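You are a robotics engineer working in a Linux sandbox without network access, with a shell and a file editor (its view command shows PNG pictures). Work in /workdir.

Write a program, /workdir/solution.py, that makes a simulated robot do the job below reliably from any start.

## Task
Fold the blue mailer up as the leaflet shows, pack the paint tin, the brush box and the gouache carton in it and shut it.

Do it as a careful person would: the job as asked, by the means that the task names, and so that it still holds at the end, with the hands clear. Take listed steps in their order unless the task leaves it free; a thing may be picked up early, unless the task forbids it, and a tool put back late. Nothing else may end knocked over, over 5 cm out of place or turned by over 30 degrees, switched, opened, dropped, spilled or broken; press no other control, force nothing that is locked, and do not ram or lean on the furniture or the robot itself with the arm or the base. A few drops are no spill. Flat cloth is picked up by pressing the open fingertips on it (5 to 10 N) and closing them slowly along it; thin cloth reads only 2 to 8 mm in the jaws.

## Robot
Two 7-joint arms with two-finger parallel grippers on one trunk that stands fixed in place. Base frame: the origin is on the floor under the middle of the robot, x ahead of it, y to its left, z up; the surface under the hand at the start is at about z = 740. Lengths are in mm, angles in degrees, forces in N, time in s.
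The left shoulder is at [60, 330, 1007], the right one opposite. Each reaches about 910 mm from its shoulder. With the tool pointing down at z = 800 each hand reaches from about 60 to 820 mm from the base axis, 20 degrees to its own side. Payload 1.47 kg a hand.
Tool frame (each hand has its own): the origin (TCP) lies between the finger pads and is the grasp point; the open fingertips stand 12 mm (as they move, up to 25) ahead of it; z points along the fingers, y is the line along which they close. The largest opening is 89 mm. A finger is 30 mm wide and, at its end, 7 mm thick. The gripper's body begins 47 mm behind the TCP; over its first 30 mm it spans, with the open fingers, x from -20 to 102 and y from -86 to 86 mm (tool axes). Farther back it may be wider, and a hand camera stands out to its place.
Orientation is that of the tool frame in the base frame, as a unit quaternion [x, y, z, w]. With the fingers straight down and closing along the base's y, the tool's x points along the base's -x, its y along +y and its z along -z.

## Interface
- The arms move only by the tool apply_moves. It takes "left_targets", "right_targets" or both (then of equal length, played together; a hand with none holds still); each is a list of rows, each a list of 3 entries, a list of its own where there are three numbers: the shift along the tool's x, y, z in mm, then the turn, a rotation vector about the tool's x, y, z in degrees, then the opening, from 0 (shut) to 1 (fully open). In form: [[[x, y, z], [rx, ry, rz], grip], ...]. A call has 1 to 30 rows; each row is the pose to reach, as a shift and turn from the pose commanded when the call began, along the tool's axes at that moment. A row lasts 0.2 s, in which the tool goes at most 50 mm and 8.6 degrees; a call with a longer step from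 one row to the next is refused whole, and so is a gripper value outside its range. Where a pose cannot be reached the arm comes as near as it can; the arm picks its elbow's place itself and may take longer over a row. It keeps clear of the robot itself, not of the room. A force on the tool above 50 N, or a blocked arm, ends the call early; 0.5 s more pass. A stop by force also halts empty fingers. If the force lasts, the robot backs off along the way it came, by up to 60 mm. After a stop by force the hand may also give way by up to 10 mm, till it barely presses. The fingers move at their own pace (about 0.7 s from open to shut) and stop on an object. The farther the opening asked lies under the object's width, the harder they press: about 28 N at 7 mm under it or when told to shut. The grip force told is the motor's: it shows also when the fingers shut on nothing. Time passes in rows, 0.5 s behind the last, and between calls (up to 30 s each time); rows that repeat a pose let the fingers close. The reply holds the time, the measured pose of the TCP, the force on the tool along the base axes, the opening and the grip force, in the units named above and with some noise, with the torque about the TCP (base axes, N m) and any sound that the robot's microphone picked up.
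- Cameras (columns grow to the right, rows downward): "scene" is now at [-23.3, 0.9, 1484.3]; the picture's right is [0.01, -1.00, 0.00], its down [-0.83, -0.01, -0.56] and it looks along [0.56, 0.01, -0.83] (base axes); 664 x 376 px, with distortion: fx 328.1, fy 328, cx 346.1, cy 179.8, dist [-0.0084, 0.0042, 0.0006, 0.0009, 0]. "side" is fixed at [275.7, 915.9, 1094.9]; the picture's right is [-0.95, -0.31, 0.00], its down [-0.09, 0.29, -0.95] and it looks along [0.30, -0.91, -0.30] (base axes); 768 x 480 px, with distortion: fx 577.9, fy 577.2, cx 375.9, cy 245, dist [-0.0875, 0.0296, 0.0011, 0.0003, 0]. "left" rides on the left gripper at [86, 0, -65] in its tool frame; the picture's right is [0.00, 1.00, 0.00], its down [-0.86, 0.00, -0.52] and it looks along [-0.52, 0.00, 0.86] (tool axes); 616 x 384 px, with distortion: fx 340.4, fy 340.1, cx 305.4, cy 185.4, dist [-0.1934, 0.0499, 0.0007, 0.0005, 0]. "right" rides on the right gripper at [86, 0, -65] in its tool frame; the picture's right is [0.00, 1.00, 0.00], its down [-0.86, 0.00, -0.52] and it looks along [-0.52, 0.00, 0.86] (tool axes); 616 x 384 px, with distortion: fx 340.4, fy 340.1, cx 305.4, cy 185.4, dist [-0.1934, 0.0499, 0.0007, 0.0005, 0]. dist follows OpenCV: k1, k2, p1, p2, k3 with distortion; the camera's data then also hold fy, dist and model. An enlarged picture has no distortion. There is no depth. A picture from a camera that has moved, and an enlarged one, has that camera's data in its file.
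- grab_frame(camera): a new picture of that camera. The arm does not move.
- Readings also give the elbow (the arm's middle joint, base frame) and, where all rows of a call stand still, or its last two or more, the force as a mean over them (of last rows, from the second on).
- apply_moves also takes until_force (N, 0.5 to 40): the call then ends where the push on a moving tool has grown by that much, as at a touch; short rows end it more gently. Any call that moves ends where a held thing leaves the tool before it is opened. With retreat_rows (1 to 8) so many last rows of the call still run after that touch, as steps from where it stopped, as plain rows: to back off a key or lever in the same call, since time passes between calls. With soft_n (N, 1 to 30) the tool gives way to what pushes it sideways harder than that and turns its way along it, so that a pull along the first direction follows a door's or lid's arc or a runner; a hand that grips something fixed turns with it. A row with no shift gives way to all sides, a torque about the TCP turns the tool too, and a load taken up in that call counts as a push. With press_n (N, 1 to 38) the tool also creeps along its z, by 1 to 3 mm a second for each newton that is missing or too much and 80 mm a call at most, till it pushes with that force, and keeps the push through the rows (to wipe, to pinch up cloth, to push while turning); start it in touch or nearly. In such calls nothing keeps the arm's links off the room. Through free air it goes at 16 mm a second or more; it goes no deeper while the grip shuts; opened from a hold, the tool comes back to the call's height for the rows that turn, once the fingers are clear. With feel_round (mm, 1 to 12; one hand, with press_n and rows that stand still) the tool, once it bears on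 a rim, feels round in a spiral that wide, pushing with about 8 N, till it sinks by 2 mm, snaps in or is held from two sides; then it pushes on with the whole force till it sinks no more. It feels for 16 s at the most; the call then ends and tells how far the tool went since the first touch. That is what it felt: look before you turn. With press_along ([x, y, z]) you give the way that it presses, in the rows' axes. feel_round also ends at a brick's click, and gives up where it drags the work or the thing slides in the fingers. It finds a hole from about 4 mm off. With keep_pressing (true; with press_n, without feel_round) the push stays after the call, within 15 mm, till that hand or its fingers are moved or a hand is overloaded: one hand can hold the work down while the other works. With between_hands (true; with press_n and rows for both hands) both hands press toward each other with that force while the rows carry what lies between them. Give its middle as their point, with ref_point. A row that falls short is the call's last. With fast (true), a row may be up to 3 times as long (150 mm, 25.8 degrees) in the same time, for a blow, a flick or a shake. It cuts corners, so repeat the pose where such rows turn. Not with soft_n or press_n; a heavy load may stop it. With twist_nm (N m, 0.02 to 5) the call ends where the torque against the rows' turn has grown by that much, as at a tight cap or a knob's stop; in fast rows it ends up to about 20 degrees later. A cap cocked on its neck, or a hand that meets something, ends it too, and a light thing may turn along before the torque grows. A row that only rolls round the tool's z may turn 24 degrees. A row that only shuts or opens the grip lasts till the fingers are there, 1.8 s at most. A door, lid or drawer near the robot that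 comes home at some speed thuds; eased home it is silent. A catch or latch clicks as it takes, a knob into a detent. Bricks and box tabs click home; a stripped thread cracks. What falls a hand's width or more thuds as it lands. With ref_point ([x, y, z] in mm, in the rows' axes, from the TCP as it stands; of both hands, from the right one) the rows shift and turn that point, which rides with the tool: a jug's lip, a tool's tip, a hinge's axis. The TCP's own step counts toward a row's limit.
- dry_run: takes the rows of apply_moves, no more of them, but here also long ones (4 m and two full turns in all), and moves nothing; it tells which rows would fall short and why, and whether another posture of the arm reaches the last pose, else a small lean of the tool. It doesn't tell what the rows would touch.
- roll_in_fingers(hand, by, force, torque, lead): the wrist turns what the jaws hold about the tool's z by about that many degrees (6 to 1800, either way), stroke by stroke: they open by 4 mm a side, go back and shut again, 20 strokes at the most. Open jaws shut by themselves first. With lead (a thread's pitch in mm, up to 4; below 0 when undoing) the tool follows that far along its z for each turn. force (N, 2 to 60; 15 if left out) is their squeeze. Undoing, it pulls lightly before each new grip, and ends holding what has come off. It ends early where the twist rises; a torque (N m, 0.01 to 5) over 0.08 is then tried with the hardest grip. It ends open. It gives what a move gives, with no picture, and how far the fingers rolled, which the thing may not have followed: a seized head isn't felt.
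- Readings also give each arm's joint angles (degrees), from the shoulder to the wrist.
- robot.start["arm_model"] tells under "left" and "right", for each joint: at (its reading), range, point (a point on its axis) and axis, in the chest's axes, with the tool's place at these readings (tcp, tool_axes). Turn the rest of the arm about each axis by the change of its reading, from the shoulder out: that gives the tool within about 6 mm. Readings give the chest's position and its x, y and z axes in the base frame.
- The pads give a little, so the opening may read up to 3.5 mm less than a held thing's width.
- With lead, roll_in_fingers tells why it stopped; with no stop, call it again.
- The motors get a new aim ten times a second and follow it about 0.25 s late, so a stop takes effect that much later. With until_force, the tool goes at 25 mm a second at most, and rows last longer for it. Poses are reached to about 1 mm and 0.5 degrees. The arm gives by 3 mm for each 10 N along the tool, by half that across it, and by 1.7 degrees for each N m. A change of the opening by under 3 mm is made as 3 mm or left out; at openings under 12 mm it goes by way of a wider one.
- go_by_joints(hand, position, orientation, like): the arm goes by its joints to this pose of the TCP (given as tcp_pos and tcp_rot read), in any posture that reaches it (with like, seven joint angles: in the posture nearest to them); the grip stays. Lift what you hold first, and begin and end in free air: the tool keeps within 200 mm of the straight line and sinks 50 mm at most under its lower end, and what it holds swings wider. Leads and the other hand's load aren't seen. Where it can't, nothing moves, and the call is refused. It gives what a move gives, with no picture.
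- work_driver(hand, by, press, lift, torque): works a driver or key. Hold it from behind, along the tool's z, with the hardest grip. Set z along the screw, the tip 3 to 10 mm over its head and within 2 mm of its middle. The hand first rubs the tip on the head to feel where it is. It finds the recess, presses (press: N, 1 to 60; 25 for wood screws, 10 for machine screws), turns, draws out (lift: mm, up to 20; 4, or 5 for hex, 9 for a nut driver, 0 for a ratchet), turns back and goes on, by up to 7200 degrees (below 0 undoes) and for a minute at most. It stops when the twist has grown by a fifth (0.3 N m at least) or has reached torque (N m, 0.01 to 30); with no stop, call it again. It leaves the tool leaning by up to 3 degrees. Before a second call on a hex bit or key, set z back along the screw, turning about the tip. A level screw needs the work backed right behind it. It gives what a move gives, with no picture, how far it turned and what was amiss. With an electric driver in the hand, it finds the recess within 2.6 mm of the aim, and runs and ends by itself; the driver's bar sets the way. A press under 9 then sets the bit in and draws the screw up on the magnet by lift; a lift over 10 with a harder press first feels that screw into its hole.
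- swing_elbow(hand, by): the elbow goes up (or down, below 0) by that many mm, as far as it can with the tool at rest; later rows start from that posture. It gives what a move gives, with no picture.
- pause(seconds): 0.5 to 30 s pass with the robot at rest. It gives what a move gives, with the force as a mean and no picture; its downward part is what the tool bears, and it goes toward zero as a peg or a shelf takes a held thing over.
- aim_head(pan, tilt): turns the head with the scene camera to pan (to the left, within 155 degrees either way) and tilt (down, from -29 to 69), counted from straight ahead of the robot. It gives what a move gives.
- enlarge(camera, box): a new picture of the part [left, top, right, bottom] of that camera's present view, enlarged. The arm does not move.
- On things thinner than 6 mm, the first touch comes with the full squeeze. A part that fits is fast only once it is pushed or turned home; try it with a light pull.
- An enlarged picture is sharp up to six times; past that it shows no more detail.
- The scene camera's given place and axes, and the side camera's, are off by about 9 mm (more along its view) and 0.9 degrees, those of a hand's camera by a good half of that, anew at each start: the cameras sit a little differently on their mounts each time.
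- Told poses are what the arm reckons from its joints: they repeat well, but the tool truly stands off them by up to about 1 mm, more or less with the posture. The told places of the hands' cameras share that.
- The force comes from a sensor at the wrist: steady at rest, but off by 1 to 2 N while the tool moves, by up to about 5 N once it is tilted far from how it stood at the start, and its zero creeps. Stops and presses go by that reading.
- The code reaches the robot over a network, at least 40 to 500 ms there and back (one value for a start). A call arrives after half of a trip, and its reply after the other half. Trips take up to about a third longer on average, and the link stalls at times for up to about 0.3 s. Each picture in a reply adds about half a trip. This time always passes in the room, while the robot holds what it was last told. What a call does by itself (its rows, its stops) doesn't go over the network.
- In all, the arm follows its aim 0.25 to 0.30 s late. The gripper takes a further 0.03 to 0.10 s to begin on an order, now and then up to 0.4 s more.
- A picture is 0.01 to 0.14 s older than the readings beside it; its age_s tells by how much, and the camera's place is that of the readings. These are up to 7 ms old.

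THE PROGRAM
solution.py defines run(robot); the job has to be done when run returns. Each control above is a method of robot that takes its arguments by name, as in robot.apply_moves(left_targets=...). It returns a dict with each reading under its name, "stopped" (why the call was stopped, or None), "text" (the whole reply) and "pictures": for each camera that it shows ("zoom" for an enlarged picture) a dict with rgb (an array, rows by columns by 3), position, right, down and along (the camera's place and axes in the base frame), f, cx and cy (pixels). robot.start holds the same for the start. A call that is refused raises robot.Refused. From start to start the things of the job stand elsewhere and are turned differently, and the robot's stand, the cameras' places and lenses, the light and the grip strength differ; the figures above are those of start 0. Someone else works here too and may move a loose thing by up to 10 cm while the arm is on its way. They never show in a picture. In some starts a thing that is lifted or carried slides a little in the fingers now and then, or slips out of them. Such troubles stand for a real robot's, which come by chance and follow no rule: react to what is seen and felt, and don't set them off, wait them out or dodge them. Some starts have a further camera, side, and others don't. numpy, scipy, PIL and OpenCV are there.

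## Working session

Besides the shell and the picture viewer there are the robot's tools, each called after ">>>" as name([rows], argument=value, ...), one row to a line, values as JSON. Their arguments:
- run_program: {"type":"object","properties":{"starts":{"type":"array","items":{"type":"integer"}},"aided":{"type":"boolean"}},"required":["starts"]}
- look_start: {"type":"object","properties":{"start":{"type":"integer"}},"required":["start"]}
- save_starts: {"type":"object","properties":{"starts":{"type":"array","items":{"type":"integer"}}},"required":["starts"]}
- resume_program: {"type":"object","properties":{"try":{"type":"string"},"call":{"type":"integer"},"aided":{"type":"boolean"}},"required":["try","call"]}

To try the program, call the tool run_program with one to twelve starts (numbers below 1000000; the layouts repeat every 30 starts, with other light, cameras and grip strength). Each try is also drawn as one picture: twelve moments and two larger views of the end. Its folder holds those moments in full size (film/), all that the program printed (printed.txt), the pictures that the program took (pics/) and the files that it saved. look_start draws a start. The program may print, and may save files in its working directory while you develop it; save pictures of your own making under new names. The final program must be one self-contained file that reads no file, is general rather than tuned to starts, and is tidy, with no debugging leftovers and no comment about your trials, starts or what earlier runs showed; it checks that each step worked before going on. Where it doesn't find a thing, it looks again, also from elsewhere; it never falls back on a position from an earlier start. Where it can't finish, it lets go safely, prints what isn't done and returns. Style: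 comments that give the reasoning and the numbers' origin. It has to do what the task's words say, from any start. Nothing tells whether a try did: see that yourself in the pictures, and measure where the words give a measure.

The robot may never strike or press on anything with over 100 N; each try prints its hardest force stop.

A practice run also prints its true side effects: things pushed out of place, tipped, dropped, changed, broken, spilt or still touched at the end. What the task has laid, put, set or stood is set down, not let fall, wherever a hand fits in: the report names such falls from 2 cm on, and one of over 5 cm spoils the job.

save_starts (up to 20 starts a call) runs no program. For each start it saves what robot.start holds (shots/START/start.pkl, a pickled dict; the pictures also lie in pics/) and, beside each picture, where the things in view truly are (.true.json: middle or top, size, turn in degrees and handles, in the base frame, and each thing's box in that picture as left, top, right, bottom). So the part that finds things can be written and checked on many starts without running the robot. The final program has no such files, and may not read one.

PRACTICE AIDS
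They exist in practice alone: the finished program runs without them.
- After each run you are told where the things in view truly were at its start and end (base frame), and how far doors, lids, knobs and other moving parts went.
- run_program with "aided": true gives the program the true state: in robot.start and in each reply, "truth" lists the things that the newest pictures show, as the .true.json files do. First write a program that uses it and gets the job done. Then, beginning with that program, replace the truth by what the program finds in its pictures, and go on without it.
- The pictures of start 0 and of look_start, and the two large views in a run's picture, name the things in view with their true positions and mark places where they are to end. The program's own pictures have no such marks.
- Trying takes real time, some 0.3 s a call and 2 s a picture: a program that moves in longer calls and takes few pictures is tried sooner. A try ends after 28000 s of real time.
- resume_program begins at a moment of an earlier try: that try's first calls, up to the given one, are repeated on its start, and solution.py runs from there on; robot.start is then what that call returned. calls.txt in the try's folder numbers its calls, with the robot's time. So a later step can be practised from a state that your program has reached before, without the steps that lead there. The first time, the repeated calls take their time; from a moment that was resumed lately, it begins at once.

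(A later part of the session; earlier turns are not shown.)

```bash
cd /workdir; cat src/6_pack*
```

```text
# ----------------------------------------------------------------------------------- packing

BOARD = 9.0              # the thickness of the board that the goods lie on
BITE = 8.5               # how far the fingertips reach down a good's sides: they thicken above that

# Side by side the goods would leave no room for fingers, so they are stacked in the middle.
TIN = Good("the paint tin", "red", 125, 52, 16, rounding=1.4)
BRUSH_BOX = Good("the brush box", "green", 160, 36, 16)
CARTON = Good("the gouache carton", "white", 90, 26, 17)
GOODS = (TIN, BRUSH_BOX, CARTON)


def opening_way(place, slope=80):
    """The left hand's shut fingers, from before the upright lid to where it lies flat behind."""
    slopes = np.linspace(max(slope + 20, 100), -5, 12)
    return [place.pose(on_lid(s, slope) + (-50, -PAD_HALF, 0), DOWN, vec(0, 1, 0), 0)
            for s, slope in [(210, slopes[0])] + [(150, slope) for slope in slopes]]


def packing_ways(place):
    """The ways at the packing place that come nearest to the arms' limits."""
    yield LEFT, opening_way(place)[::4]
    yield RIGHT, [on_flap_corner(place, RIGHT, 35, fold) for fold in (0, 60, 120)]
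    for side in HAND:
        yield side, [drawn_back(on_wing_middle(place, side, 35, 0), 90), on_wing_middle(place, side, 28, 90)]
        yield side, [astride(place, side, slope, u, 6) for slope, u in ((35, 190), (35, 61), (125, 61), (101, 220))]
        yield side, spreading_way(place, side, 99)


PACK_STATION = Station(Place(440, 140, -93), RIGHT, [(-90, 235), (0, 240), (90, 235)], packing_ways)


def open_lid(job):
    """Bend the lid back until it stays at about 40 degrees, clear of the hand that packs."""
    rig = job.rig
    job.hold(PACK_STATION)
    box = job.look({"lid": 15})
    if box.slope > 48:
        poses = opening_way(box.place, box.slope)
        rig.go(LEFT, jaws(0))
        rig.fly(LEFT, *poses[::4])
        rig.go(LEFT, *poses, step=25)
        rig.pause(3)
        rig.go(LEFT, *poses[:3:-2], shifted(poses[3], 50 * UP))
        rig.park(LEFT)
        job.expect({"lid": -52})
    job.leave_wall()
    if job.look({"lid": 12, "flap": 12, "left wing": 10, "right wing": 10}).slope > 52:
        raise Trouble("the lid does not stay open")


def true_up_again(job):
    """The rest of the work is done here, and the right hand's camera is to guide the packing."""
    job.settle(PACK_STATION)
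    job.true_up(RIGHT, ((170, 10, 30), (-95, 10, -30), (-10, -10, 0)), job.spread(job.box), FAR)


def bed(good):
    """The height at which a good is to lie in the tray."""
    return CARD + sum(other.height for other in GOODS[:[other.name for other in GOODS].index(good.name)])


def refind(good, views, reach, spread):
    """Fit a good that lies within this reach of where it is thought to be; its sides may be in
    the light or in the shade."""
    fits = []
    for sides in (True, False):
        guess, _ = search(good.but(dict(sides=sides)), views[-1], good["x"] + vec(-reach, reach),
                          good["y"] + vec(-reach, reach), good["yaw"] + np.arange(-15, 16, 3))
        fits.append(fit(guess, views, spread, (6, 4, 3, 2.5)))
    found = max(fits, key=lambda found: found.support)
    if found.support < 0.55:
        raise Trouble(f"{good.name} is not where it seemed to be")
    return found.body


def find(job, good):
    """Search all of the table for a good, and fit it to an enlarged picture."""
    room, eyes = job.room, job.eyes
    wide = eyes.grab("scene")
    good = good.but(dict(x=500.0, y=-100.0, z=TABLE + BOARD + good.height / 2))
    good, _ = search(good, wide, (220, 850), (-500, 500), range(0, 180, 12),
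                     lambda points: room.lookup(room.low, points))
    # If its line of sight leads into the tray, it lies there and not on the board.
    sight = good.middle - wide.position
    x, y, z = good.middle + sight * (bed(good) - BOARD) / sight[2]
    if (np.abs(job.box.place.local((x, y, z))[:2]) < (HALF_U, HALF_V)).all():
        good = good.but(dict(x=x, y=y, z=z))
    view = eyes.close_up(np.vstack(good.faces()), 70).hide(job.box.faces(["front"]))
    return refind(good, [view], 30, PLACE_SPREAD)


def is_packed(job, good):
    """Whether it lies in the tray, clear of where the wings (u = 90) and the flap come down."""
    corners = job.box.place.local(np.vstack(good.faces()))
    return np.abs(corners[:, 0]).max() < 84.5 and np.abs(corners[:, 1]).max() < 45


def over_good(place, good, u, w, facing, gap=None):
    """A hand with its jaws across a good's width; the point is between its fingertips."""
    return place.pose((u, 0, w), DOWN, vec(facing, 0, 0), gap, (0, 0, tip_ahead(good.width)))


def pick_up(job, good):
    """Grip a good.  Returns how the hand lies on it: the turn of its camera, and how far off its
    middle it holds it."""
    rig, eyes = job.rig, job.eyes

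    def on(depth, u=0, gap=None):
        top = good["z"] + good.height / 2 - TABLE
        return over_good(good.place, good, u, top - depth, facing, gap)

    def merit(choice):
        nonlocal good, facing
        good, facing = choice
        way = [on(-75), on(BITE), on(-90)] + [over_good(job.box.place, good, 0, w, facing) for w in (110, 10)]
        return rig.plan(RIGHT, way).score - abs(wrap(good["yaw"] - job.box["yaw"])) / 20

    facing = 1
    good, facing = max(itertools.product((good, good.but({"yaw": good["yaw"] + 180})), (1, -1)), key=merit)
    rig.go(RIGHT, jaws(good.width + 24))
    rig.fly(RIGHT, on(-75), on(BITE), *(over_good(job.box.place, good, 0, w, facing) for w in (110, 10)))
    # The hand's camera is the truer one.  Its two pictures give the height as well, and the last
    # shows that the good is still there.
    views = []
    for height, reach in ((75, 30), (14, 8)):
        rig.go(RIGHT, on(-height), STAY, step=25)
        views.append(eyes.grab("right"))
        good = refind(good, views, reach, dict(x=8, y=8, yaw=4, z=6))
    for spare, u in ((12, 0), (6, 0), (6, 20), (6, -20)):      # a neighbour may lie close by
        rig.go(RIGHT, on(-8, u, good.width + spare), STAY, STAY, step=15)
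        rig.go(RIGHT, on(BITE, u), step=5, until_force=5)
        if rig.measured(RIGHT).p[2] < on(5.5).p[2]:
            rig.grip(RIGHT, good.name, good.width, good.width - 5)
            return facing, u
        rig.go(RIGHT, on(-8, u), step=15)
    raise Trouble(f"the fingers find no room beside {good.name}")


def pack(job, good):
    """Set a good in the middle of the tray, on the ones before it."""
    rig = job.rig
    job.settle(PACK_STATION)
    good = find(job, good)
    dropped, job.dropped = job.dropped, False
    if is_packed(job, good) and not dropped:     # what fell in is taken up again and set down
        return
    facing, u = pick_up(job, good)
    taken = rig.told[RIGHT]._replace(gap=None)
    tips = good.height - BITE                    # over the good's underside

    def above(w):
        return over_good(job.box.place, good, u, w + tips, facing)

    high = above(RIM + 15)
    lifted = shifted(taken, UP * (high.p[2] - taken.p[2]))
    # From farther back than the tray, the straight way would graze a wing: so come in from the side.
    aside, behind, _ = job.box.place.local(lifted.p)
    way = [lifted]
    if behind > 0 and abs(aside) > HALF_U:
        way.append(shifted(high, job.box.place.R[:, 0] * math.copysign(max(abs(aside), 260), aside)))
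    try:
        rig.go(RIGHT, *way, high, STAY, step=25)
        job.confirm(job.box.place)
        rig.go(RIGHT, above(bed(good) - 5), step=4, until_force=4)
        if rig.measured(RIGHT).p[2] > above(bed(good) + 15).p[2]:
            raise Trouble(f"{good.name} caught on something")
    except Trouble:
        job.dropped = RIGHT not in rig.holds
        if not job.dropped:                      # back to where it came from
            rig.go(RIGHT, rig.told[RIGHT]._replace(p=vec(*rig.told[RIGHT].p[:2], high.p[2])), *way[::-1],
                   shifted(taken, 15 * UP), step=25)
            rig.go(RIGHT, shifted(taken, 5 * DOWN), step=4, until_force=4)
            rig.release(RIGHT, good.width + 8)
        raise
    rig.release(RIGHT, good.width + 4)
    rig.go(RIGHT, above(bed(good) + 15), step=8)
    rig.go(RIGHT, above(130))
    rig.park(RIGHT)
    job.look()
    if not is_packed(job, find(job, good)):
        raise Trouble(f"{good.name} does not lie as it should")


# ---------------------------------------------------------------------------------- shutting

def on_flap_corner(place, side, slope, fold, gap=None):
    along = lid_axes(slope + fold)[0]
    return place.pose(on_lid(LID, slope) + 30 * along + (62 * side, 0, 0),
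                      vec(-side * cos(24), 0, 0) - along * sin(24), -along, gap)


def on_wing_middle(place, side, slope, fold, gap=None):
    return on_wing(place, side, on_lid(71, slope), slope, fold, 25, 18, 1, gap)


def astride(place, side, slope, u, height, spare=4):
    """One finger sweeps a wing, this high over the lid; the other lies behind the lid as an anvil."""
    along, inward = lid_axes(slope)
    gap = height + CARD + spare
    return place.pose(on_lid(71, slope) + (gap / 2 - MID - spare) * inward + (side * u, 0, 0),
                      vec(-side, 0, 0), -along, gap, (0, 0, tip_ahead(gap)))


def fold_flap(job):
    """Pinch a corner of the tuck flap and fold it to 120 degrees; it stays at about 70."""
    rig = job.rig
    job.settle(PACK_STATION)
    box = job.look({"lid": 8, "flap": 12}, ({"flap": 0}, {"flap": 60}))
    if box["flap"] > 58:
        return
    place, slope = box.place, box.slope
    side = max((RIGHT, LEFT), key=lambda side: min(8, rig.plan(
        side, [on_flap_corner(place, side, slope, fold) for fold in (0, 60, 120)]).score))
    pinch = partial(on_flap_corner, place, side, slope)
    start = pinch(box["flap"], 45)
    turning = [pinch(fold) for fold in np.linspace(box["flap"], 120, 13)]
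    rig.fly(side, drawn_back(start, 100), *turning[::3])
    rig.go(side, drawn_back(start, 55), step=25)
    job.confirm(place)
    rig.go(side, start, STAY, step=25)
    rig.grip(side, "the tuck flap", CARD)
    rig.go(side, *turning, *wait(6), turn=5)
    rig.go(side, *(pinch(fold) for fold in range(110, 69, -10)), turn=5)
    rig.release(side, 35)
    rig.go(side, drawn_back(rig.told[side], 100))
    rig.park(side)
    job.expect({"flap": 69})
    if job.look({"lid": 8, "flap": 15})["flap"] < 58:
        raise Trouble(f"the tuck flap stands at {job.box['flap']:.0f} degrees only")


def spreading_way(place, side, slope):
    """Clear of a wing, round it as it stands at 113 degrees, and with it at 87."""
    pose = on_wing(place, side, on_lid(62, slope), slope, 78, 40, 48, -1, 45)
    behind, pulled = (shifted(pose, place.R @ (side * (9.2 + 59 * cos(fold)), 0, 0)) for fold in (113, 87))
    return [drawn_back(behind, 80), behind, pulled]


def spread_wings(job):
    """Bend both wings back to square: there is only 10 mm between the brush box and the walls.

    The hands pull against each other, each with its inner finger behind a wing's edge.
    """
    rig = job.rig
    ways = {side: spreading_way(job.box.place, side, job.box.slope) for side in HAND}
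    for side in HAND:
        rig.fly(side, *ways[side])
    rig.move({side: [way[1], STAY] for side, way in ways.items()}, step=20)
    rig.move({side: [way[2], *wait(0.6), way[1]] for side, way in ways.items()}, step=6)
    rig.move({side: [way[0]] for side, way in ways.items()}, step=20)
    job.expect({"left wing": 88, "right wing": 88})


def fold_wings(job):
    """Fold both wings flat on the lid, so that they stay a little past square, and raise the lid.

    One hand or the other always has hold of the lid, for the tray would slide away from a push.
    """
    rig = job.rig
    job.settle(PACK_STATION)
    box = job.look({"lid": 8, "left wing": 30, "right wing": 30})
    place, slope = box.place, box.slope

    def pinch(side, fold, slope=slope, gap=None):
        return on_wing_middle(place, side, slope, fold, gap)

    def sweeping(side, slope=slope):
        # The anvil must not slide under load, or it curls up: so the hand first goes all the way
        # in, on the wing's arc, and only then shuts.
        at = partial(astride, place, side, slope)
        return ([at(135, 38)] + [at(WING_U + 46 * cos(fold), 46 * sin(fold) - 1) for fold in range(70, 131, 15)]
                + [at(61, height, 0) for height in (30, 24, 18, 12)])

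    def flat(side, slope):
        return astride(place, side, slope, 61, 6, 0)._replace(gap=0)

    starts = {side: pinch(side, box[f"{HAND[side]} wing"], gap=45) for side in HAND}
    turning = {side: [pinch(side, fold, 28) for fold in np.linspace(box[f"{HAND[side]} wing"], 90, 10)[1:]]
               for side in HAND}
    for side in HAND:
        rig.fly(side, drawn_back(starts[side], 90), starts[side], *turning[side][2::3])
    rig.move({side: [drawn_back(starts[side], 55)] for side in HAND}, step=25)
    job.confirm(place)
    rig.move({side: [starts[side], STAY] for side in HAND}, step=25)
    rig.move({side: [jaws(0)] for side in HAND})
    for side in HAND:
        rig.grip(side, "the lid's wing", CARD)
    # A first fold leaves the wings at 50 degrees, which the open jaws can span.
    rig.move({side: turning[side] + wait(2) for side in HAND}, turn=5)
    rig.move({side: [pinch(side, fold, 28) for fold in (80, 70, 60)] + [pinch(side, 50)] for side in HAND}, turn=5)
    job.expect({"left wing": 50, "right wing": 50})
    for side in (RIGHT, LEFT):
        rig.release(side, 30)
        rig.go(side, drawn_back(rig.told[side], 70))
        rig.fly(side, astride(place, side, slope, 190, 38), *(flat(side, s) for s in (slope, 80, 125)))
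        rig.go(side, sweeping(side)[0], step=20)
        rig.go(side, *sweeping(side), STAY, flat(side, slope), step=7)
        rig.grip(side, "the wing flat on the lid", 2 * CARD)
    # Taken on to 125 degrees, the lid stays about upright.
    rig.move({side: [flat(side, s) for s in np.linspace(slope, 125, 12)] + wait(4) for side in HAND}, turn=5)
    rig.move({side: [flat(side, s) for s in np.linspace(125, 101, 4)] for side in HAND}, turn=5)
    job.expect({"lid": 9, "left wing": 103, "right wing": 103})
    for side in (LEFT, RIGHT):
        rig.holds.pop(side)
        rig.go(side, *sweeping(side, 101)[::-1], step=8)
        rig.go(side, astride(place, side, 101, 220, 38))
    spread_wings(job)
    for side in HAND:
        rig.park(side)
    box = job.look({"lid": 8, "flap": 8, "left wing": 12, "right wing": 12})
    if min(box["left wing"], box["right wing"]) < 78:
        raise Trouble("a wing would not clear its side wall")


def shut_lid(job):
    """Bring the lid down with one finger on it and one on the flap, which steers the flap inside."""
    rig = job.rig
    job.settle(PACK_STATION)
    box = job.look({"lid": 8, "flap": 8})
    place, gap = box.place, 58

    def steadying(u, w):
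        return place.pose((-u, -15, w), vec(sin(20), 0, -cos(20)), vec(-1, 0, 0), 0, (-PAD_HALF, 0, TIP))

    def on_flap(slope, fold, r):
        along, inward = lid_axes(slope + fold)
        return place.pose(on_lid(LID, slope) + r * along - MID * inward + (15, gap / 2, 0), DOWN, vec(1, 0, 0),
                          gap, (0, 0, tip_ahead(gap)))

    def on_top(slope, s, deeper=0):
        return place.pose(on_lid(s, slope) - MID * lid_axes(slope)[1] + (15, -gap / 2, -deeper), DOWN,
                          vec(1, 0, 0), gap, (0, 0, tip_ahead(gap)))

    rig.go(LEFT, jaws(0))
    rig.fly(LEFT, steadying(220, 150), steadying(97, 70))
    rig.go(LEFT, steadying(130, 100))
    job.confirm(place)
    rig.go(LEFT, steadying(97, 84), STAY)
    unloaded = rig.read(LEFT, "force")
    rig.touch(LEFT, steadying(97, 55))
    rig.exert({LEFT: unloaded + 13 * UP})
    start = on_flap(box.slope, box["flap"], 45)
    tuck = [on_flap(*corner) for corner in ((108, 77, 44), (120, 86, 42), (135, 98, 38), (142, 106, 35),
                                            (150, 111, 30), (158, 108, 23))]
    home = [on_top(*corner) for corner in ((163, 62), (170, 78), (178, 85), (180, 85, 3), (180, 85, 6))]
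    rig.go(RIGHT, jaws(gap))
    rig.fly(RIGHT, shifted(start, place.R @ (150, 0, 70)), start, *tuck[::2], home[-1])
    rig.go(RIGHT, shifted(start, 60 * UP), start, STAY)
    rig.go(RIGHT, *tuck, step=6)
    rig.go(RIGHT, *home, STAY, step=4)
    rig.pause(8)
    rig.go(RIGHT, on_top(180, 85, -70), step=10)
    rig.go(LEFT, steadying(110, 110), steadying(160, 170))
    job.expect({"lid": 90, "flap": 90, "left wing": 92, "right wing": 92})
    for side in HAND:
        rig.park(side)
    if job.look({"lid": 10}).slope < 174:
        raise Trouble(f"the lid stands {180 - job.box.slope:.0f} degrees open")


# ----------------------------------------------------------------------------------- the job

TRIES = 4

STEPS = (
    ("finding the mailer", survey),
    ("folding up the front wall", fold_front),
    ("folding up the back wall", fold_back),
    *((f"folding in the {HAND[side]} ears", partial(fold_ears, side=side)) for side in (LEFT, RIGHT)),
    *((f"locking the {HAND[side]} side wall", partial(lock_side, side=side)) for side in (RIGHT, LEFT)),
    ("opening the lid wide", open_lid),
    ("measuring the tray", true_up_again),
    *((f"packing {good.name}", partial(pack, good=good)) for good in GOODS),
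    ("folding the tuck flap", fold_flap),
    ("folding the lid's wings", fold_wings),
    ("shutting the lid", shut_lid))


def run(robot):
    job = Job(robot)
    for number, (name, step) in enumerate(STEPS):
        for _ in range(TRIES):
            try:
                step(job)
                break
            except Trouble as trouble:
                print(f"Trouble in {name}: {trouble}.")
                job.let_go()
        else:
            print("Not done: " + ", ".join(name for name, _ in STEPS[number:]) + ".")
            return
    print("The mailer is folded, packed and shut.")
```

```bash
cd /workdir; cat src/3_sight*
```

```text
# ------------------------------------------------------------------------------------- sight

def tint(rgb, colour):
    """How much of a colour there is: as an amount that mixes linearly at edges, and as a share.

    rgb is relative to the table's colour, which takes out the light and the camera's cast.  The
    share does not depend on shade; it is about 1 on the thing and about 0 elsewhere.
    """
    r, g, b = cv2.split(rgb)
    level = (r + g + b) / 3 + 0.03
    if colour == "white":
        # Paper is a sixth brighter than the table and lacks its green.
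        amount = np.minimum(np.minimum(r, g), b)
        return amount, amount + np.clip(4 * ((r + b) / 2 - g) / level, 0, 0.25)
    amount, none, full = {"blue": (b - r, 0.1, 0.55), "red": (r - g, 0.25, 0.8),
                          "green": (g - (r + b) / 2, 0.04, 0.22)}[colour]
    return amount, np.clip((amount / level - none) / (full - none), 0, 1)


def sample(image, pixels, outside=0):
    pixels = pixels.astype(np.float32)
    return cv2.remap(image, pixels[..., 0], pixels[..., 1], cv2.INTER_LINEAR,
                     borderMode=cv2.BORDER_CONSTANT, borderValue=outside)


def table_grid(x, y, cell, z=TABLE):
    """A level grid of points over these ranges; rows run along x."""
    xs, ys = np.meshgrid(np.arange(*x, cell), np.arange(*y, cell), indexing="ij")
    return np.dstack([xs, ys, np.full(xs.shape, z)])


class View:
    """A picture with its camera, and with what the robot itself hides in it marked."""

    def __init__(self, camera, picture, mount, robot_balls):
        self.camera = camera
        self.raw = picture["rgb"].astype(np.float32)
        self.told = (np.array(picture["position"], float),
                     np.column_stack([picture["right"], picture["down"], picture["along"]]))
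        self.focal = vec(picture["f"], picture.get("fy", picture["f"]))
        self.centre = vec(picture["cx"], picture["cy"])
        self.lens = np.array(picture.get("dist", np.zeros(5)), float)
        self.remount(mount)
        rows, columns = self.raw.shape[:2]
        pixels = np.dstack(np.meshgrid(np.arange(1.5, columns, 4), np.arange(1.5, rows, 4)))
        flat = cv2.undistortPoints(((pixels - self.centre) / self.focal).reshape(-1, 1, 2), np.eye(3), self.lens)
        rays = at_height(flat[:, 0], 1).reshape(*pixels.shape[:2], 3) @ self.axes.T
        self.rays = rays / np.linalg.norm(rays, axis=2)[..., None]       # those of every fourth pixel
        self.open = np.pad(np.ones((rows - 6, columns - 6), np.float32), 3)       # 0 where unseen
        offsets = robot_balls[:, :3] - self.position
        tangent = (offsets ** 2).sum(axis=1) - (robot_balls[:, 3] + 3) ** 2
        apart = tangent > 25 ** 2                     # leaves out the camera's own bracket
        self.ignore((self.rays @ offsets[apart].T > np.sqrt(tangent[apart])).any(axis=2))
        self.balance(vec(1, 1, 1))

    def ignore(self, rays):
        """Mark the parts of the picture that these rays pass as unseen."""
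        self.open = self.open * cv2.resize(1 - rays.astype(np.float32), self.open.shape[::-1])

    def on_table(self):
        """Where the rays meet the plane of the table."""
        return self.position + self.rays * (TABLE - self.position[2]) / np.minimum(self.rays[..., 2:], -0.1)

    def remount(self, mount):
        """Correct the told camera by a shift and a turn along its own axes."""
        position, axes = self.told
        self.position = position + axes @ mount[:3]
        self.axes = axes @ Rotation.from_rotvec(np.radians(mount[3:])).as_matrix()

    def balance(self, table_colour):
        self.rgb = cv2.GaussianBlur(self.raw, (0, 0), 0.7) / table_colour.astype(np.float32)
        self.tints = {}

    def table_colour(self):
        """The commonest hue on the table top is the table's own."""
        pixels = self.project(table_grid((400, 850), (-450, 550), 6))
        smooth = cv2.GaussianBlur(self.raw, (0, 0), 1.5)
        colours = sample(smooth, pixels)[sample(self.open, pixels) > 0.99] + 1
        r, g, b = np.log(colours).T
        hue = np.column_stack([(b - r) / 3, g - (r + b) / 2])
        # Whatever the cast, the blue card and the goods are far more colourful than the table.
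        pale = (np.abs(hue[:, 0] + 0.05) < 0.13) & (np.abs(hue[:, 1] - 0.05) < 0.08)
        middle = np.median(hue[pale], axis=0)
        for reach in (0.06, 0.04, 0.03):
            near = np.linalg.norm(hue - middle, axis=1) < reach
            middle = hue[near].mean(axis=0)
        return np.median(colours[near], axis=0)

    def tint(self, colour):
        if colour not in self.tints:
            self.tints[colour] = tint(self.rgb, colour)
        return self.tints[colour]

    def depth(self, points):
        return np.maximum((points - self.position) @ self.axes[:, 2], 20)

    def project(self, points):
        xy = ((points - self.position) @ self.axes[:, :2]) / self.depth(points)[..., None]
        xy = np.clip(xy, -2.5, 2.5)
        x, y = xy[..., 0], xy[..., 1]
        k1, k2, p1, p2, k3 = self.lens
        r2 = x * x + y * y
        radial = 1 + r2 * (k1 + r2 * (k2 + r2 * k3))
        bent = np.stack([x * radial + 2 * p1 * x * y + p2 * (r2 + 2 * x * x),
                         y * radial + 2 * p2 * x * y + p1 * (r2 + 2 * y * y)], axis=-1)
        return self.centre + self.focal * bent

    def shown(self, faces):
        """The indices of the faces turned to the camera."""
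        found = []
        for i, face in enumerate(faces):
            n = len(face) // 3
            if np.cross(face[n] - face[0], face[2 * n] - face[0]) @ (self.position - face[0]) > 0:
                found.append(i)
        return found

    def silhouette(self, faces):
        mask = np.zeros(self.open.shape, np.uint8)
        for i in self.shown(faces):
            cv2.fillPoly(mask, [np.round(self.project(faces[i]) * 8).astype(np.int32)], 1, shift=3)
        return mask

    def hide(self, faces):
        """Mark what lies behind these faces as unseen."""
        self.open = self.open * (1 - cv2.dilate(self.silhouette(faces), np.ones((7, 7))))
        return self

    def rim(self, faces):
        """The pieces of the faces' outlines that bound the silhouette and are in plain view.

        Returns the indices of each piece's two ends among all points, and its outward normal.
        """
        firsts = np.cumsum([0] + [len(face) for face in faces])
        pairs = [np.column_stack([index, np.roll(index, -1)]) for index in
                 (np.arange(firsts[i], firsts[i + 1]) for i in self.shown(faces))]
        pairs = np.vstack(pairs + [np.zeros((0, 2), int)])
        ends = self.project(np.vstack(faces))[pairs]
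        middle, along = ends.mean(axis=1), ends[:, 1] - ends[:, 0]
        length = np.linalg.norm(along, axis=1)
        normal = along[:, ::-1] * (-1, 1) / np.maximum(length, 1e-6)[:, None]
        if not len(pairs):
            return pairs, normal
        mask = self.silhouette(faces).astype(np.float32)
        probe = middle[:, None] + normal[:, None] * vec(-3, 2, 4, 7)[:, None]
        inside = sample(mask, probe)
        keep = ((length > 1.5) & (inside[:, 0] > 0.5) & (inside[:, 1:].max(axis=1) < 0.5)
                & (sample(self.open, probe).min(axis=1) > 0.99))
        return pairs[keep], normal[keep]

    def edges(self, colour, pixels, normals, reach):
        """How far along each normal the colour ends, in pixels; NaN where it does not."""
        amount, share = self.tint(colour)
        offsets = np.arange(-reach - 3, reach + 3.1, 0.5)
        line = pixels[:, None] + normals[:, None] * offsets[:, None]
        aside = 1.5 * normals[:, None, ::-1] * (-1, 1)
        amount, share = (sum(sample(image, line + k * aside) for k in (-1, 0, 1)) / 3
                         for image in (amount, share))
        fall = amount[:, 4:-8] - amount[:, 8:-4]
        sound = ((share[:, :-12] - share[:, 12:] > (0.1 if colour == "white" else 0.4))
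                 & (sample(self.open, line)[:, 6:-6] > 0.99))
        offsets = offsets[6:-6]
        best = np.argmax(fall * sound * np.exp(-(offsets / reach) ** 2 / 2), axis=1)
        rows = np.arange(len(best))[:, None]
        near = np.clip(best[:, None] + np.arange(-3, 4), 0, len(offsets) - 1)
        weight = np.maximum(fall[rows, near] - fall[rows, best[:, None]] / 2, 0) + 1e-9
        found = (weight * offsets[near]).sum(axis=1) / weight.sum(axis=1)
        return np.where(sound[rows[:, 0], best] & (fall[rows[:, 0], best] > 0.02), found, np.nan)


Fit = namedtuple("Fit", "body support doubt")

NEAR, FAR, VERY_FAR = (4, 3, 2.5, 2.5), (12, 8, 5, 3, 2.5, 2.5), (25, 20, 12, 8, 5, 3, 2.5, 2.5)
MOUNT_SPREAD = vec(8, 8, 8, 0.8, 0.8, 0.8)      # how far a camera may sit off its told place


def fit(body, views, spread, reaches, mounts=None):
    """Move a body's outline onto the edges of its colour, by robust least squares.

    spread gives the values that may change, each with how far it is likely to be off.  reaches
    are the mm within which edges are sought, round by round.  With mounts, those cameras'
    corrections are fitted too, in place.  The result tells the share of the outline that lies on
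    an edge, and how uncertain each value is.
    """
    names, cameras = list(spread), list(mounts or ())
    scale = np.concatenate([[spread[name] for name in names]] + [MOUNT_SPREAD for _ in cameras])
    values = expected = np.concatenate([[body[name] for name in names]] + [mounts[camera] for camera in cameras])

    def pixels(values):
        faces = body.but(dict(zip(names, values))).faces()
        points = np.vstack(faces)
        for view in views:
            if view.camera in cameras:
                view.remount(values[len(names) + 6 * cameras.index(view.camera):][:6])
        return faces, points, [view.project(points) for view in views]

    for reach in reaches:
        nudged = [pixels(values + 0.01 * row)[2] for row in np.eye(len(values))]
        faces, points, now = pixels(values)
        slopes, misses = [np.zeros((0, len(values)))], [np.zeros(0)]
        for k, view in enumerate(views):
            pairs, normals = view.rim(faces)
            if len(pairs):
                middle = now[k][pairs].mean(axis=1)
                size = view.depth(points[pairs[:, 0]]) / view.focal[0]          # mm per pixel
                found = view.edges(body.colour, middle, normals, max(3, round(reach / np.median(size))))
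                moves = [((other[k][pairs].mean(axis=1) - middle) * normals).sum(axis=1) for other in nudged]
                misses.append(found * size)
                slopes.append(np.array(moves).T * size[:, None] / 0.01)
        slopes, misses = np.vstack(slopes), np.concatenate(misses)
        seen = ~np.isnan(misses)
        A, b, step = slopes[seen], misses[seen], np.zeros(len(values))
        for _ in range(4):
            # Neighbouring pieces share their errors, so each counts as good to 2 mm only.
            weight = (1 + ((b - A @ step) / (reach / 3)) ** 2) ** -2 / 2 ** 2
            normal = A.T @ (A * weight[:, None]) + np.diag(scale ** -2.0)
            step = np.linalg.solve(normal, A.T @ (weight * b) + (expected - values) / scale ** 2)
        values = values + step
    pixels(values)
    for i, camera in enumerate(cameras):
        mounts[camera] = values[len(names) + 6 * i:][:6]
    support = (np.abs(b - A @ step) < 1.8).sum() / max(len(misses), 20)
    doubt = dict(zip(names, np.sqrt(np.diag(np.linalg.inv(normal)))))
    return Fit(body.but(dict(zip(names, values))), support, doubt)


def search(body, view, x, y, turns, allowed=None):
    """The place within these ranges, at one of these yaws, where the body's colour matches best.

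    Picture and silhouette are both laid flat on the table, where a shift of the body is nearly a
    shift of its silhouette.  Returns the body there, and its contrast with the band round it.
    """
    small = isinstance(body, Good)
    cell, half = (2, 100) if small else (4, 480)
    z = body["z"] + body.height / 2 if small else TABLE
    pixels = view.project(table_grid((x[0] - half, x[1] + half), (y[0] - half, y[1] + half), cell, z))
    known = sample(view.open, pixels)
    share = sample(view.tint(body.colour)[1], pixels) * known
    stencil = view.project(table_grid((body["x"] - half, body["x"] + half),
                                      (body["y"] - half, body["y"] + half), cell, z))
    best = (-1, body)
    for yaw in turns:
        inner = sample(view.silhouette(body.but(dict(yaw=yaw)).faces()).astype(np.float32), stencil)
        band = cv2.dilate(inner, np.ones((9, 9))) - inner
        means = []
        for mask in (inner, band):
            count = cv2.matchTemplate(known, mask, cv2.TM_CCORR)
            means.append(cv2.matchTemplate(share, mask, cv2.TM_CCORR) / np.maximum(count, 1))
            means.append(count / max(mask.sum(), 1))
        # What is mostly hidden must not win on the strength of a small part.
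        score = (means[0] - means[2]) * np.minimum(1, 1.5 * np.minimum(means[1], means[3]))
        centres = table_grid((x[0], x[1] + 2 * cell), (y[0], y[1] + 2 * cell), cell)
        if allowed:
            score = score * allowed(centres[:score.shape[0], :score.shape[1]])
        i, j = np.unravel_index(np.argmax(score), score.shape)
        if score[i, j] > best[0]:
            best = (score[i, j], body.but(dict(x=centres[i, j, 0], y=centres[i, j, 1], yaw=float(yaw))))
    return best[1], best[0]


def cover(body, view):
    """The area within a body's silhouette that has its colour, less the area that has not (mm2)."""
    inside = view.silhouette(body.faces()) > 0
    size = view.depth(body.place.origin) / view.focal[0]
    return ((2 * view.tint(body.colour)[1][inside] - 1) * view.open[inside]).sum() * size ** 2


def scan(start, view, spread):
    """Try each of the spread's values over a wide range, for what covers most of the colour."""
    body, steps = start, np.linspace(-3, 3, 19)
    for name in list(spread) * 2:
        tries = [body.but({name: start[name] + spread[name] * step}) for step in steps]
        body = tries[np.argmax([cover(other, view) for other in tries] - 40 * steps ** 2)]
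    return body


class Room:
    """The table top from the head camera: where it ends, and what else stands on it."""

    CELL, X, Y = 5, (100, 1300), (-800, 1000)

    def __init__(self, views, box):
        self.grid = table_grid(self.X, self.Y, self.CELL)
        shown, bare, blue, card = np.zeros((4, *self.grid.shape[:2]), bool)
        for view in views:               # the arms hide other parts in each
            pixels = view.project(self.grid)
            r, g, b = cv2.split(np.log(sample(cv2.GaussianBlur(view.rgb, (0, 0), 1.2), pixels) + 0.01))
            seen = sample(view.open, pixels) > 0.99
            shown |= seen
            # Shadows shift the table's hue between blue and red, but leave its green.
            bare |= seen & (np.abs(b - r) < 0.25) & (np.abs(g - (r + b) / 2 - 0.01) < 0.037)
            blue |= seen & (sample(view.tint("blue")[1], pixels) > 0.3)
            card |= sample(view.silhouette(box.faces()).astype(np.float32), pixels) > 0
        bare = cv2.morphologyEx(bare.astype(np.uint8), cv2.MORPH_OPEN, np.ones((5, 5)))
        card = cv2.dilate(card.astype(np.uint8), np.ones((5, 5)))
        # The leaflet has pictures of the mailer, which must not be taken for its parts.
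        blue = cv2.morphologyEx(blue * (1 - (bare | card)), cv2.MORPH_OPEN, np.ones((2, 2)))
        self.blue = cv2.dilate(blue, np.ones((5, 5)))
        _, labels, sizes, _ = cv2.connectedComponentsWithStats(bare | card)
        top = bare * (labels == 1 + np.argmax(sizes[1:, cv2.CC_STAT_AREA]))
        table = cv2.fillConvexPoly(np.zeros_like(top), cv2.convexHull(cv2.findNonZero(top)), 1)
        # A table leg can pass for its top, so the near edge is the line that most columns agree on.
        columns = np.flatnonzero(top.sum(axis=0) > 40)
        slope, row = theilslopes(np.argmax((top | card)[:, columns], axis=0), columns, method="joint")[:2]
        table[np.arange(table.shape[0])[:, None] < row + slope * np.arange(table.shape[1])] = 0
        self.inside = self.CELL * (cv2.distanceTransform(table, cv2.DIST_L2, 5)
                                   - cv2.distanceTransform(1 - table, cv2.DIST_L2, 5))
        # Shadows on the wall can pass for table, so the nearer estimates of its right end count.
        self.right_end = self.Y[0] + self.CELL * np.percentile(np.argmax(table[65:130], axis=1), 75)
        taken = shown & (self.inside > 20) & (bare == 0) & (card == 0)
        self.taken = cv2.morphologyEx(taken.astype(np.uint8), cv2.MORPH_OPEN, np.ones((7, 7)))
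        self.free = self.CELL * (cv2.distanceTransform(1 - self.taken, cv2.DIST_L2, 5)
                                 - cv2.distanceTransform(self.taken, cv2.DIST_L2, 5))
        # One picture tells no heights: what hides the table's far edge is taken to be tall.
        count, labels = cv2.connectedComponents(self.taken)
        far = (self.inside < 30) & (self.grid[..., 0] > 800)
        tall = np.isin(labels, [label for label in range(1, count) if (far & (labels == label)).sum() > 40])
        self.low = (self.inside > 0) & (cv2.dilate(tall.astype(np.uint8), np.ones((9, 9))) == 0)
        points = self.grid[::8, ::8]
        self.balls = np.vstack([at_height(points[cells[::8, ::8] > 0] + UP * w, 30)
                                for cells, top in ((self.taken, 60), (tall, 420)) for w in range(0, top + 1, 60)])

    def lookup(self, image, points):
        cells = np.round((points[..., :2] - (self.X[0], self.Y[0])) / self.CELL).astype(int)
        cells = np.clip(cells, 0, np.array(image.shape) - 1)
        return image[cells[..., 0], cells[..., 1]]


def viewpoint(target, azimuth, lean, distance):
    """The hand that shows its camera a target, from that side and leaning away by so much.

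    The camera sits at (86, 0, -65) in the tool and looks 31 degrees inward.  The fingers fill the
    foot of its picture, so the target is put 12 degrees above the middle.
    """
    out = vec(cos(azimuth), sin(azimuth), 0)
    camera = target + distance * (out * sin(19 + lean) + UP * cos(19 + lean))
    return BASE.pose(BASE.local(camera), -out * sin(lean) - UP * cos(lean), out, None, (86, 0, -65))


class Eyes:
    """Takes pictures, with each camera's mounting error and colour cast taken out."""

    def __init__(self, rig):
        self.rig = rig
        self.mounts = {camera: np.zeros(6) for camera in ("scene", "left", "right")}
        self.colours = {}
        self.head = None                  # the head camera's whole view, to aim enlargements by

    def view(self, camera, picture):
        view = View(camera, picture, self.mounts[camera],
                    np.vstack([self.rig.balls(side) for side in HAND]))
        if camera not in self.colours:
            self.colours[camera] = view.table_colour()
        view.balance(self.colours[camera])
        return view

    def grab(self, camera):
        view = self.view(camera, self.rig.call("grab_frame", camera=camera)["pictures"][camera])
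        if camera == "scene":
            self.head = view
        return view

    def close_up(self, points, margin=45):
        """The head camera's view of these points, enlarged."""
        self.head.remount(self.mounts["scene"])
        pixels = self.head.project(points)
        size = vec(*self.head.raw.shape[1::-1])
        low, high = pixels.min(axis=0), pixels.max(axis=0)
        margin *= self.head.focal[0] / self.head.depth(points).mean()
        half = size * np.clip(((high - low + 2 * margin) / size).max(), 0.2, 0.99) / 2
        middle = np.clip((low + high) / 2, half, size - half)
        box = [int(c) for c in (*(middle - half), *(middle + half))]
        return self.view("scene", self.rig.call("enlarge", camera="scene", box=box)["pictures"]["zoom"])
```

```bash
cd /workdir; cat dev/f.sh; cat dev/hook.py; cat dev/mk.sh; dev/f.sh 087_start0 26 42; dev/f.sh 087_start36 26 47
```

```text
#!/bin/bash
# f.sh RUN from to [sed-extra]
awk -v a=$2 -v b=$3 '$1>=a && $1<=b' /workdir/runs/$1/trace.txt | sed "s/ lid=[-0-9]*//; s/ [LR]LW=[-0-9]*//g; $4" | cut -c1-160


# ---- dev hook
import pickle as _pk, base64 as _b64, zlib as _zl
np.set_printoptions(precision=1, suppress=True, linewidth=200)
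import builtins as _bi
def print(*a,**k):
    t=' '.join(map(str,a)); open('log.txt','a').write(t+'\n')
    if VERB or not t.startswith(('   fit','==','   NOTE')) and 'left the tool' not in t or 'hardest' in t or 'thud' in t or 'leant' in t: _bi.print(t)
TRUTH={}; STATE=None; FIRST=0; LAST=99; VERB=1; MOM=0; LOOKS=[]
TN={'front':'front wall','back':'back wall','flap':'tuck flap','left wing':'left lid wing','right wing':'right lid wing'}
ab=lambda n:''.join(w[0] for w in n.split()).upper() if ' ' in n else n
class Proxy:
    def __init__(s,r): s._r=r; s.start=dict(r.start); s.Refused=r.Refused; s.n=0; s.t=0; s.hp=''; s.note(r.start)
    def note(s,o):
        s.t=o.get('time_s',s.t)
        for t in o.get('truth',[]): TRUTH[t['name'].replace('blue mailer ','')]=dict(t,at=s.n)
    def __getattr__(s,n):
        f=getattr(s._r,n)
        def g(**k):
            try: o=f(**k)
            except s.Refused as e: print('   REFUSED',s.n,n,str(e)[:150]); raise
            s.n+=1; s.note(o)
            if o.get('stopped') and 'as much as' not in o['stopped']: print('   STOP',s.n,o['stopped'][:130])
            for l in o['text'].splitlines():
                if l.startswith('heard') or 'out of reach' in l or 'leant' in l or ('hardest press' in l and l!=s.hp): print('   NOTE',s.n,l[:200])
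                if 'hardest press' in l: s.hp=l
            if 'left_force' in o:
                wr=JOB.rig.arms[RIGHT].wall_room(JOB.rig.arms[RIGHT].balls(np.array(o['right_joint angles']),o['right_opening']))
                if wr<-6 and s.n>1: print(f'   WALL {s.n} {wr:.0f}')
            if 'left_force' in o and JOB.box:
                P=JOB.box.place; ff=lambda x:','.join(f'{a:.0f}' for a in x); m=TRUTH.get('blue mailer'); line=f"{s.n} {n[:5]} {s.t:.0f}s"
                for h in ('left','right'):
                    tip=P.local(o[h+'_tcp_pos']+Rotation.from_quat(o[h+'_tcp_rot']).apply([0,0,24]))
                    if np.linalg.norm(tip)<330: line+=f" |{h[0]} {ff(tip)} F{ff(P.R.T@o[h+'_force'])} g{o[h+'_opening']:.0f}"+(f" M{ff(100*P.R.T@o[h+'_moment'])} G{o[h+'_grip_force']:.0f}" if MOM else '')
                line+=' | '+' '.join(sorted(f"{ab(n)}={t['now']:.0f}" for n,t in TRUTH.items() if 'now' in t and abs(t['now'])>1.5 and t['at']==s.n))
                if m and m['at']==s.n: line+=f" @{ff(P.local(m['centre']))} {m['yaw']-P.yaw:.0f}"+(f" t{m['tilt']}" if m['tilt'] else '')
                open('trace.txt','a').write(line+'\n')
            return o
        return g
def save(name,obj): open(name,'wb').write(_zl.compress(_pk.dumps(obj),1))
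def pack_view(v):
    return dict(camera=v.camera,png=cv2.imencode('.png',v.raw.astype(np.uint8))[1].tobytes(),told=v.told,focal=v.focal,centre=v.centre,lens=v.lens,open=cv2.imencode('.png',(v.open*255).astype(np.uint8))[1].tobytes())
GN={'red':'paint tin','green':'brush box','white':'gouache carton'}
def versus(b,names):
    if isinstance(b,Good):
        t=TRUTH.get(GN[b.colour]); return 'no truth' if not t else f"{b.colour} err {vec(*(b.middle-t['centre']),wrap(b['yaw']-t['yaw'],180))}"+('' if t['at']>=JOB.rig.robot.n-1 else ' old')
    m=TRUTH.get('blue mailer'); o=f"({b['x']:.0f},{b['y']:.0f},{b['yaw']:.0f})"
    if m: o+=f" e({b['x']-m['centre'][0]:.0f},{b['y']-m['centre'][1]:.0f},{b['yaw']-m['yaw']:.0f})"+(f"t{m['tilt']}" if m['tilt'] else '')+('' if m['at']>=JOB.rig.robot.n-1 else 'old')
    for n in names:
        if n in b.CUT and (names[n]!=4 or abs(b[n]-TRUTH.get(TN.get(n,n),{'now':b[n]})['now'])>6 and TRUTH[TN.get(n,n)]['at']>=JOB.rig.robot.n-1): t=TRUTH.get(TN.get(n,n)); o+=f" {ab(n)}={b[n]:.0f}"+(f"/{t['now']:.0f}"+('' if t['at']>=JOB.rig.robot.n-1 else '?') if t else '')
    return o
_fit=fit; LASTFIT=[]
def fit(body,views,spread,*a,**k):
    f=_fit(body,views,spread,*a,**k)
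    if not isinstance(body,Good): print(f'   fit {JOB.rig.robot.n} s{f.support:.2f} c{cover(f.body,views[0])/100:.0f}',versus(f.body,spread))
    if not a or a[0]!=FAR or len(views)>1 or cover(f.body,views[0])>cover(LASTFIT[0].body,views[0]): keep(body,views,spread,f)
    LASTFIT[:]=[f]; return f
def keep(body,views,spread,f):
    save(f'look_{JOB.rig.robot.n:03d}.pkl',dict(views=[pack_view(v) for v in views],mounts=dict(JOB.eyes.mounts),colours=JOB.eyes.colours,kind=body.colour,prior=body.values,expected=JOB.box.values if JOB.box else None,found=f.body.values,spread=spread,truth=TRUTH,n=JOB.rig.robot.n))
_refind=refind
def refind(good,views,reach,spread):
    global fit
    L=[]; outer=fit
    def fit(*a,**k): L.append(_fit(*a,**k)); return L[-1]
    try: return _refind(good,views,reach,spread)
    finally:
        fit=outer; f=max(L,key=lambda f:f.support); keep(good,views,spread,f)
        print(f'   fit {JOB.rig.robot.n}',views[-1].camera,'/'.join(f'{x.support:.2f}' for x in L),versus(f.body,spread))
def angles(): return ' '.join(sorted(f"{ab(n)}={t['now']:.0f}" for n,t in TRUTH.items() if 'now' in t and abs(t['now'])>1.5))
P3=lambda p:(p.x,p.y,p.yaw)
def dump(job):
    h=job.eyes.head; r=job.room.__dict__
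    return dict(n=job.rig.robot.n,start={k:job.rig.robot.start[k] for k in ('arm_model','chest position','chest axes')},now={k:v for k,v in job.rig.now.items() if k.startswith(('left_','right_'))},
      box=job.box.values,room={k:(v.astype(np.int16) if k in('inside','free') else v) for k,v in r.items() if k!='grid'},mounts=job.eyes.mounts,colours=job.eyes.colours,
      head=dict(camera='scene',raw=np.zeros(h.raw.shape,np.uint8),told=h.told,focal=h.focal,centre=h.centre,lens=h.lens),told={k:tuple(v) for k,v in job.rig.told.items()},holds=job.rig.holds,
      held=job.held and (job.held.side,P3(job.held.place),job.held.facing),places={P3(k):P3(v) for k,v in job.places.items()},
      rest={k:v for k,v in job.__dict__.items() if k not in('rig','eyes','box','room','held','places')},truth=TRUTH)
def restore(r,S):
    r.start={**S['now'],**S['start'],**r.start}; r.n=S['n']; job=Job(r); TRUTH.update({**S['truth'],**TRUTH})
    job.box=Mailer(0,0,0).but(S['box']); job.room=object.__new__(Room); job.room.__dict__.update(S['room'],grid=table_grid(Room.X,Room.Y,Room.CELL))
    job.rig.arms[RIGHT].bound=min(-445,S['room'].get('right_end',Room.Y[0]+5*np.percentile(np.argmax(S['room']['inside'][65:130]>0,axis=1),75))+45)
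    job.eyes.mounts=S['mounts']; job.eyes.colours=S['colours']; job.eyes.head=object.__new__(View); job.eyes.head.__dict__.update(S['head'])
    job.rig.told={k:Pose(*v) for k,v in S['told'].items()}; job.rig.holds=S['holds']; job.__dict__.update({k:v for k,v in S['rest'].items() if k!='front_at_rest'}); job.locked=S['rest'].get('locked',{s for s in HAND if job.box[HAND[s]+' outer wall']>80}); job.rig.things=lambda:[job.box.balls(),job.room.balls]
    W={P3(s.wish):s.wish for s in (BACK_STATION,PACK_STATION,*SIDE_STATIONS.values())}; job.places={W[k]:Place(*v) for k,v in S['places'].items() if k in W}
    if S['held']: side,p,f=S['held']; job.held=Hold(side,next((q for q in job.places.values() if P3(q)==p),Place(*p)),f)
    return job
_run=run; _Job=Job
def run(robot):
    global JOB,Job,STEPS
    r=Proxy(robot); JOB=restore(r,_pk.loads(_zl.decompress(_b64.b64decode(STATE)))) if STATE else Job(r); Job=lambda robot:JOB
    def wrapped(k,name,step):
        def f(job):
            try: step(job)
            except Trouble: print('   at call',r.n,angles()); raise
            if job.room: save(f'state_{k+1}.pkl',dump(job))
            print(f'== {k} {name[-24:]} n={r.n} t={r.t:.0f}',angles() if VERB>1 else '')
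        return f
    STEPS=[(name,wrapped(k,name,step)) for k,(name,step) in enumerate(STEPS)][FIRST:LAST]
    _run(r); print(angles())
#!/bin/bash
# mk.sh                      pure program
# mk.sh dev "PY" [state]     with hook; PY = extra python; state = runs/X/state_K.pkl
cd /workdir
cat src/[0-9]_*.py > solution.py
if [ $# -gt 0 ]; then cat dev/hook.py >> solution.py
  if [ -n "$3" ]; then python3 - "$3" >> solution.py <<'P'
import sys,base64,re,zlib,pickle
b=open(sys.argv[1],'rb').read(); S=zlib.decompress(b)
print("FIRST=%s; STATE=%r"%(re.search(r'state_(\d+)',sys.argv[1]).group(1),base64.b64encode(zlib.compress(S,9)).decode()))
print('resume at call',pickle.loads(S)['n'],file=sys.stderr)
P
  fi
  if [ -f "$2" ]; then cat "$2" >> solution.py; else echo -e "$2" >> solution.py; fi
fi
python3 -m py_compile solution.py
26 apply 45s |l -45,-144,7 F0,0,0 g0 |r -52,35,5 F0,0,0 g0 |  @1,-0,1 -0
27 apply 47s |l -45,-144,1 F0,-0,0 g0 |r -52,35,5 F0,0,-0 g0 |  @1,-0,1 -0
28 apply 49s |l -45,-144,1 F0,-0,-0 g0 |r -53,33,5 F2,3,6 g0 |  @-0,-1,1 -0
29 apply 51s |l -45,-144,1 F0,-0,0 g0 |r -53,33,4 F2,5,10 g0 |  @-0,-1,1 -0
30 apply 53s |l -45,-144,1 F0,-0,-0 g0 |r -53,33,4 F3,6,15 g0 |  @-0,-1,1 -0
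31 apply 54s |l -45,-144,1 F0,-0,0 g0 |r -53,33,4 F3,7,18 g0 |  @-0,-1,1 -0
32 apply 56s |l -45,-144,1 F0,-0,0 g0 |r -53,33,4 F2,8,21 g0 |  @-0,-1,1 -0
33 apply 57s |l -45,-144,1 F0,-0,-0 g0 |r -53,32,4 F0,7,21 g0 |  @-0,-1,1 -0
34 apply 60s |l -45,-136,1 F-1,-12,8 g0 |r -53,32,4 F-0,7,21 g0 |  @-0,-1,1 -0
35 apply 61s |l -45,-135,1 F0,-16,9 g0 |r -53,32,4 F1,8,22 g0 |  @-0,-1,1 -0
36 apply 63s |l -45,-136,1 F-1,-15,4 g0 |r -53,32,4 F1,8,22 g0 |  @-0,-1,1 -0
37 apply 69s |l -45,-110,46 F-0,0,-0 g0 |r -53,32,4 F3,6,23 g0 |  @-0,-1,1 -0
38 apply 72s |l -45,-140,8 F-0,0,0 g0 |r -53,32,4 F3,6,23 g0 |  @-0,-1,1 -0
39 apply 78s |l -44,-54,52 F-0,-0,0 g0 |r -53,32,4 F3,6,23 g0 |  @-0,-1,1 -0
40 apply 80s |l -44,-54,52 F-0,0,-0 g0 |r -53,32,4 F3,6,23 g0 |  @-0,-1,1 -0
41 apply 82s |l -44,-136,56 F-0,0,0 g0 |r -53,32,4 F4,6,23 g0 |  @-0,-1,1 -0
42 apply 84s |l -45,-136,55 F-0,0,0 g0 |r -51,35,73 F0,0,-0 g0 |  @2,-3,2 -0
26 apply 39s |l -40,30,13 F0,-0,0 g0 |r -44,-145,7 F0,0,0 g0 |  @-0,-2,1 0
27 apply 41s |l -41,30,5 F-0,-0,1 g0 |r -44,-145,7 F-0,0,0 g0 |  @-0,-2,1 0
28 apply 43s |l -41,30,5 F0,-0,1 g0 |r -44,-145,-0 F-0,0,0 g0 |  @-0,-2,1 0
29 apply 45s |l -41,29,4 F1,3,7 g0 |r -44,-145,-0 F0,-0,-0 g0 |  @-0,-3,1 0
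30 apply 47s |l -41,29,4 F-0,2,19 g0 |r -44,-145,-0 F0,0,0 g0 |  @-0,-3,1 0
31 apply 48s |l -41,29,4 F1,7,22 g0 |r -44,-145,-0 F-0,0,-0 g0 |  @-0,-3,1 0
32 apply 49s |l -41,29,4 F0,5,27 g0 |r -44,-145,-0 F-0,0,-0 g0 |  @-0,-3,1 0
33 apply 51s |l -41,29,4 F1,8,26 g0 |r -44,-145,-0 F0,0,-0 g0 |  @-0,-3,1 0
34 apply 52s |l -41,29,4 F1,7,28 g0 |r -44,-145,-0 F-0,0,0 g0 |  @-0,-3,1 0
35 apply 54s |l -41,29,4 F1,8,27 g0 |r -45,-139,-0 F5,-10,6 g0 |  @-0,-3,1 0
36 apply 56s |l -41,29,4 F1,8,27 g0 |r -45,-138,-0 F1,-13,4 g0 |  @-0,-3,1 0
37 apply 57s |l -41,29,4 F1,8,27 g0 |r -45,-138,-0 F0,-15,4 g0 |  @-0,-3,1 0
38 apply 64s |l -41,29,4 F1,7,28 g0 |r -40,-109,45 F-0,0,-0 g0 | FW=8 @-0,-3,1 0
39 apply 66s |l -41,29,4 F1,7,28 g0 |r -44,-142,8 F-0,0,-0 g0 | FW=8 @-0,-3,1 0
40 apply 73s |l -41,29,4 F-1,5,29 g0 |r -44,-56,52 F-0,-0,-0 g0 | FW=7 @-0,-3,1 0
41 apply 74s |l -41,29,4 F-1,5,29 g0 |r -44,-56,52 F-0,-0,-0 g0 | FW=7 @-0,-3,1 0
42 apply 76s |l -41,29,4 F-1,5,29 g0 |r -44,-138,56 F0,0,-0 g0 | FW=7 @-0,-3,1 0
43 apply 77s |l -41,30,73 F0,-1,-0 g0 |r -44,-137,55 F-0,0,-0 g0 | FW=7 @-1,-5,1 0
44 go_by 79s |r -44,-138,55 F-0,0,0 g0 | FW=7 @-1,-5,1 0
45 apply 80s |r -44,-143,105 F-0,0,-1 g0 | FW=7 @-1,-5,1 0
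46 go_by 83s | FW=7 @-1,-5,1 0
```

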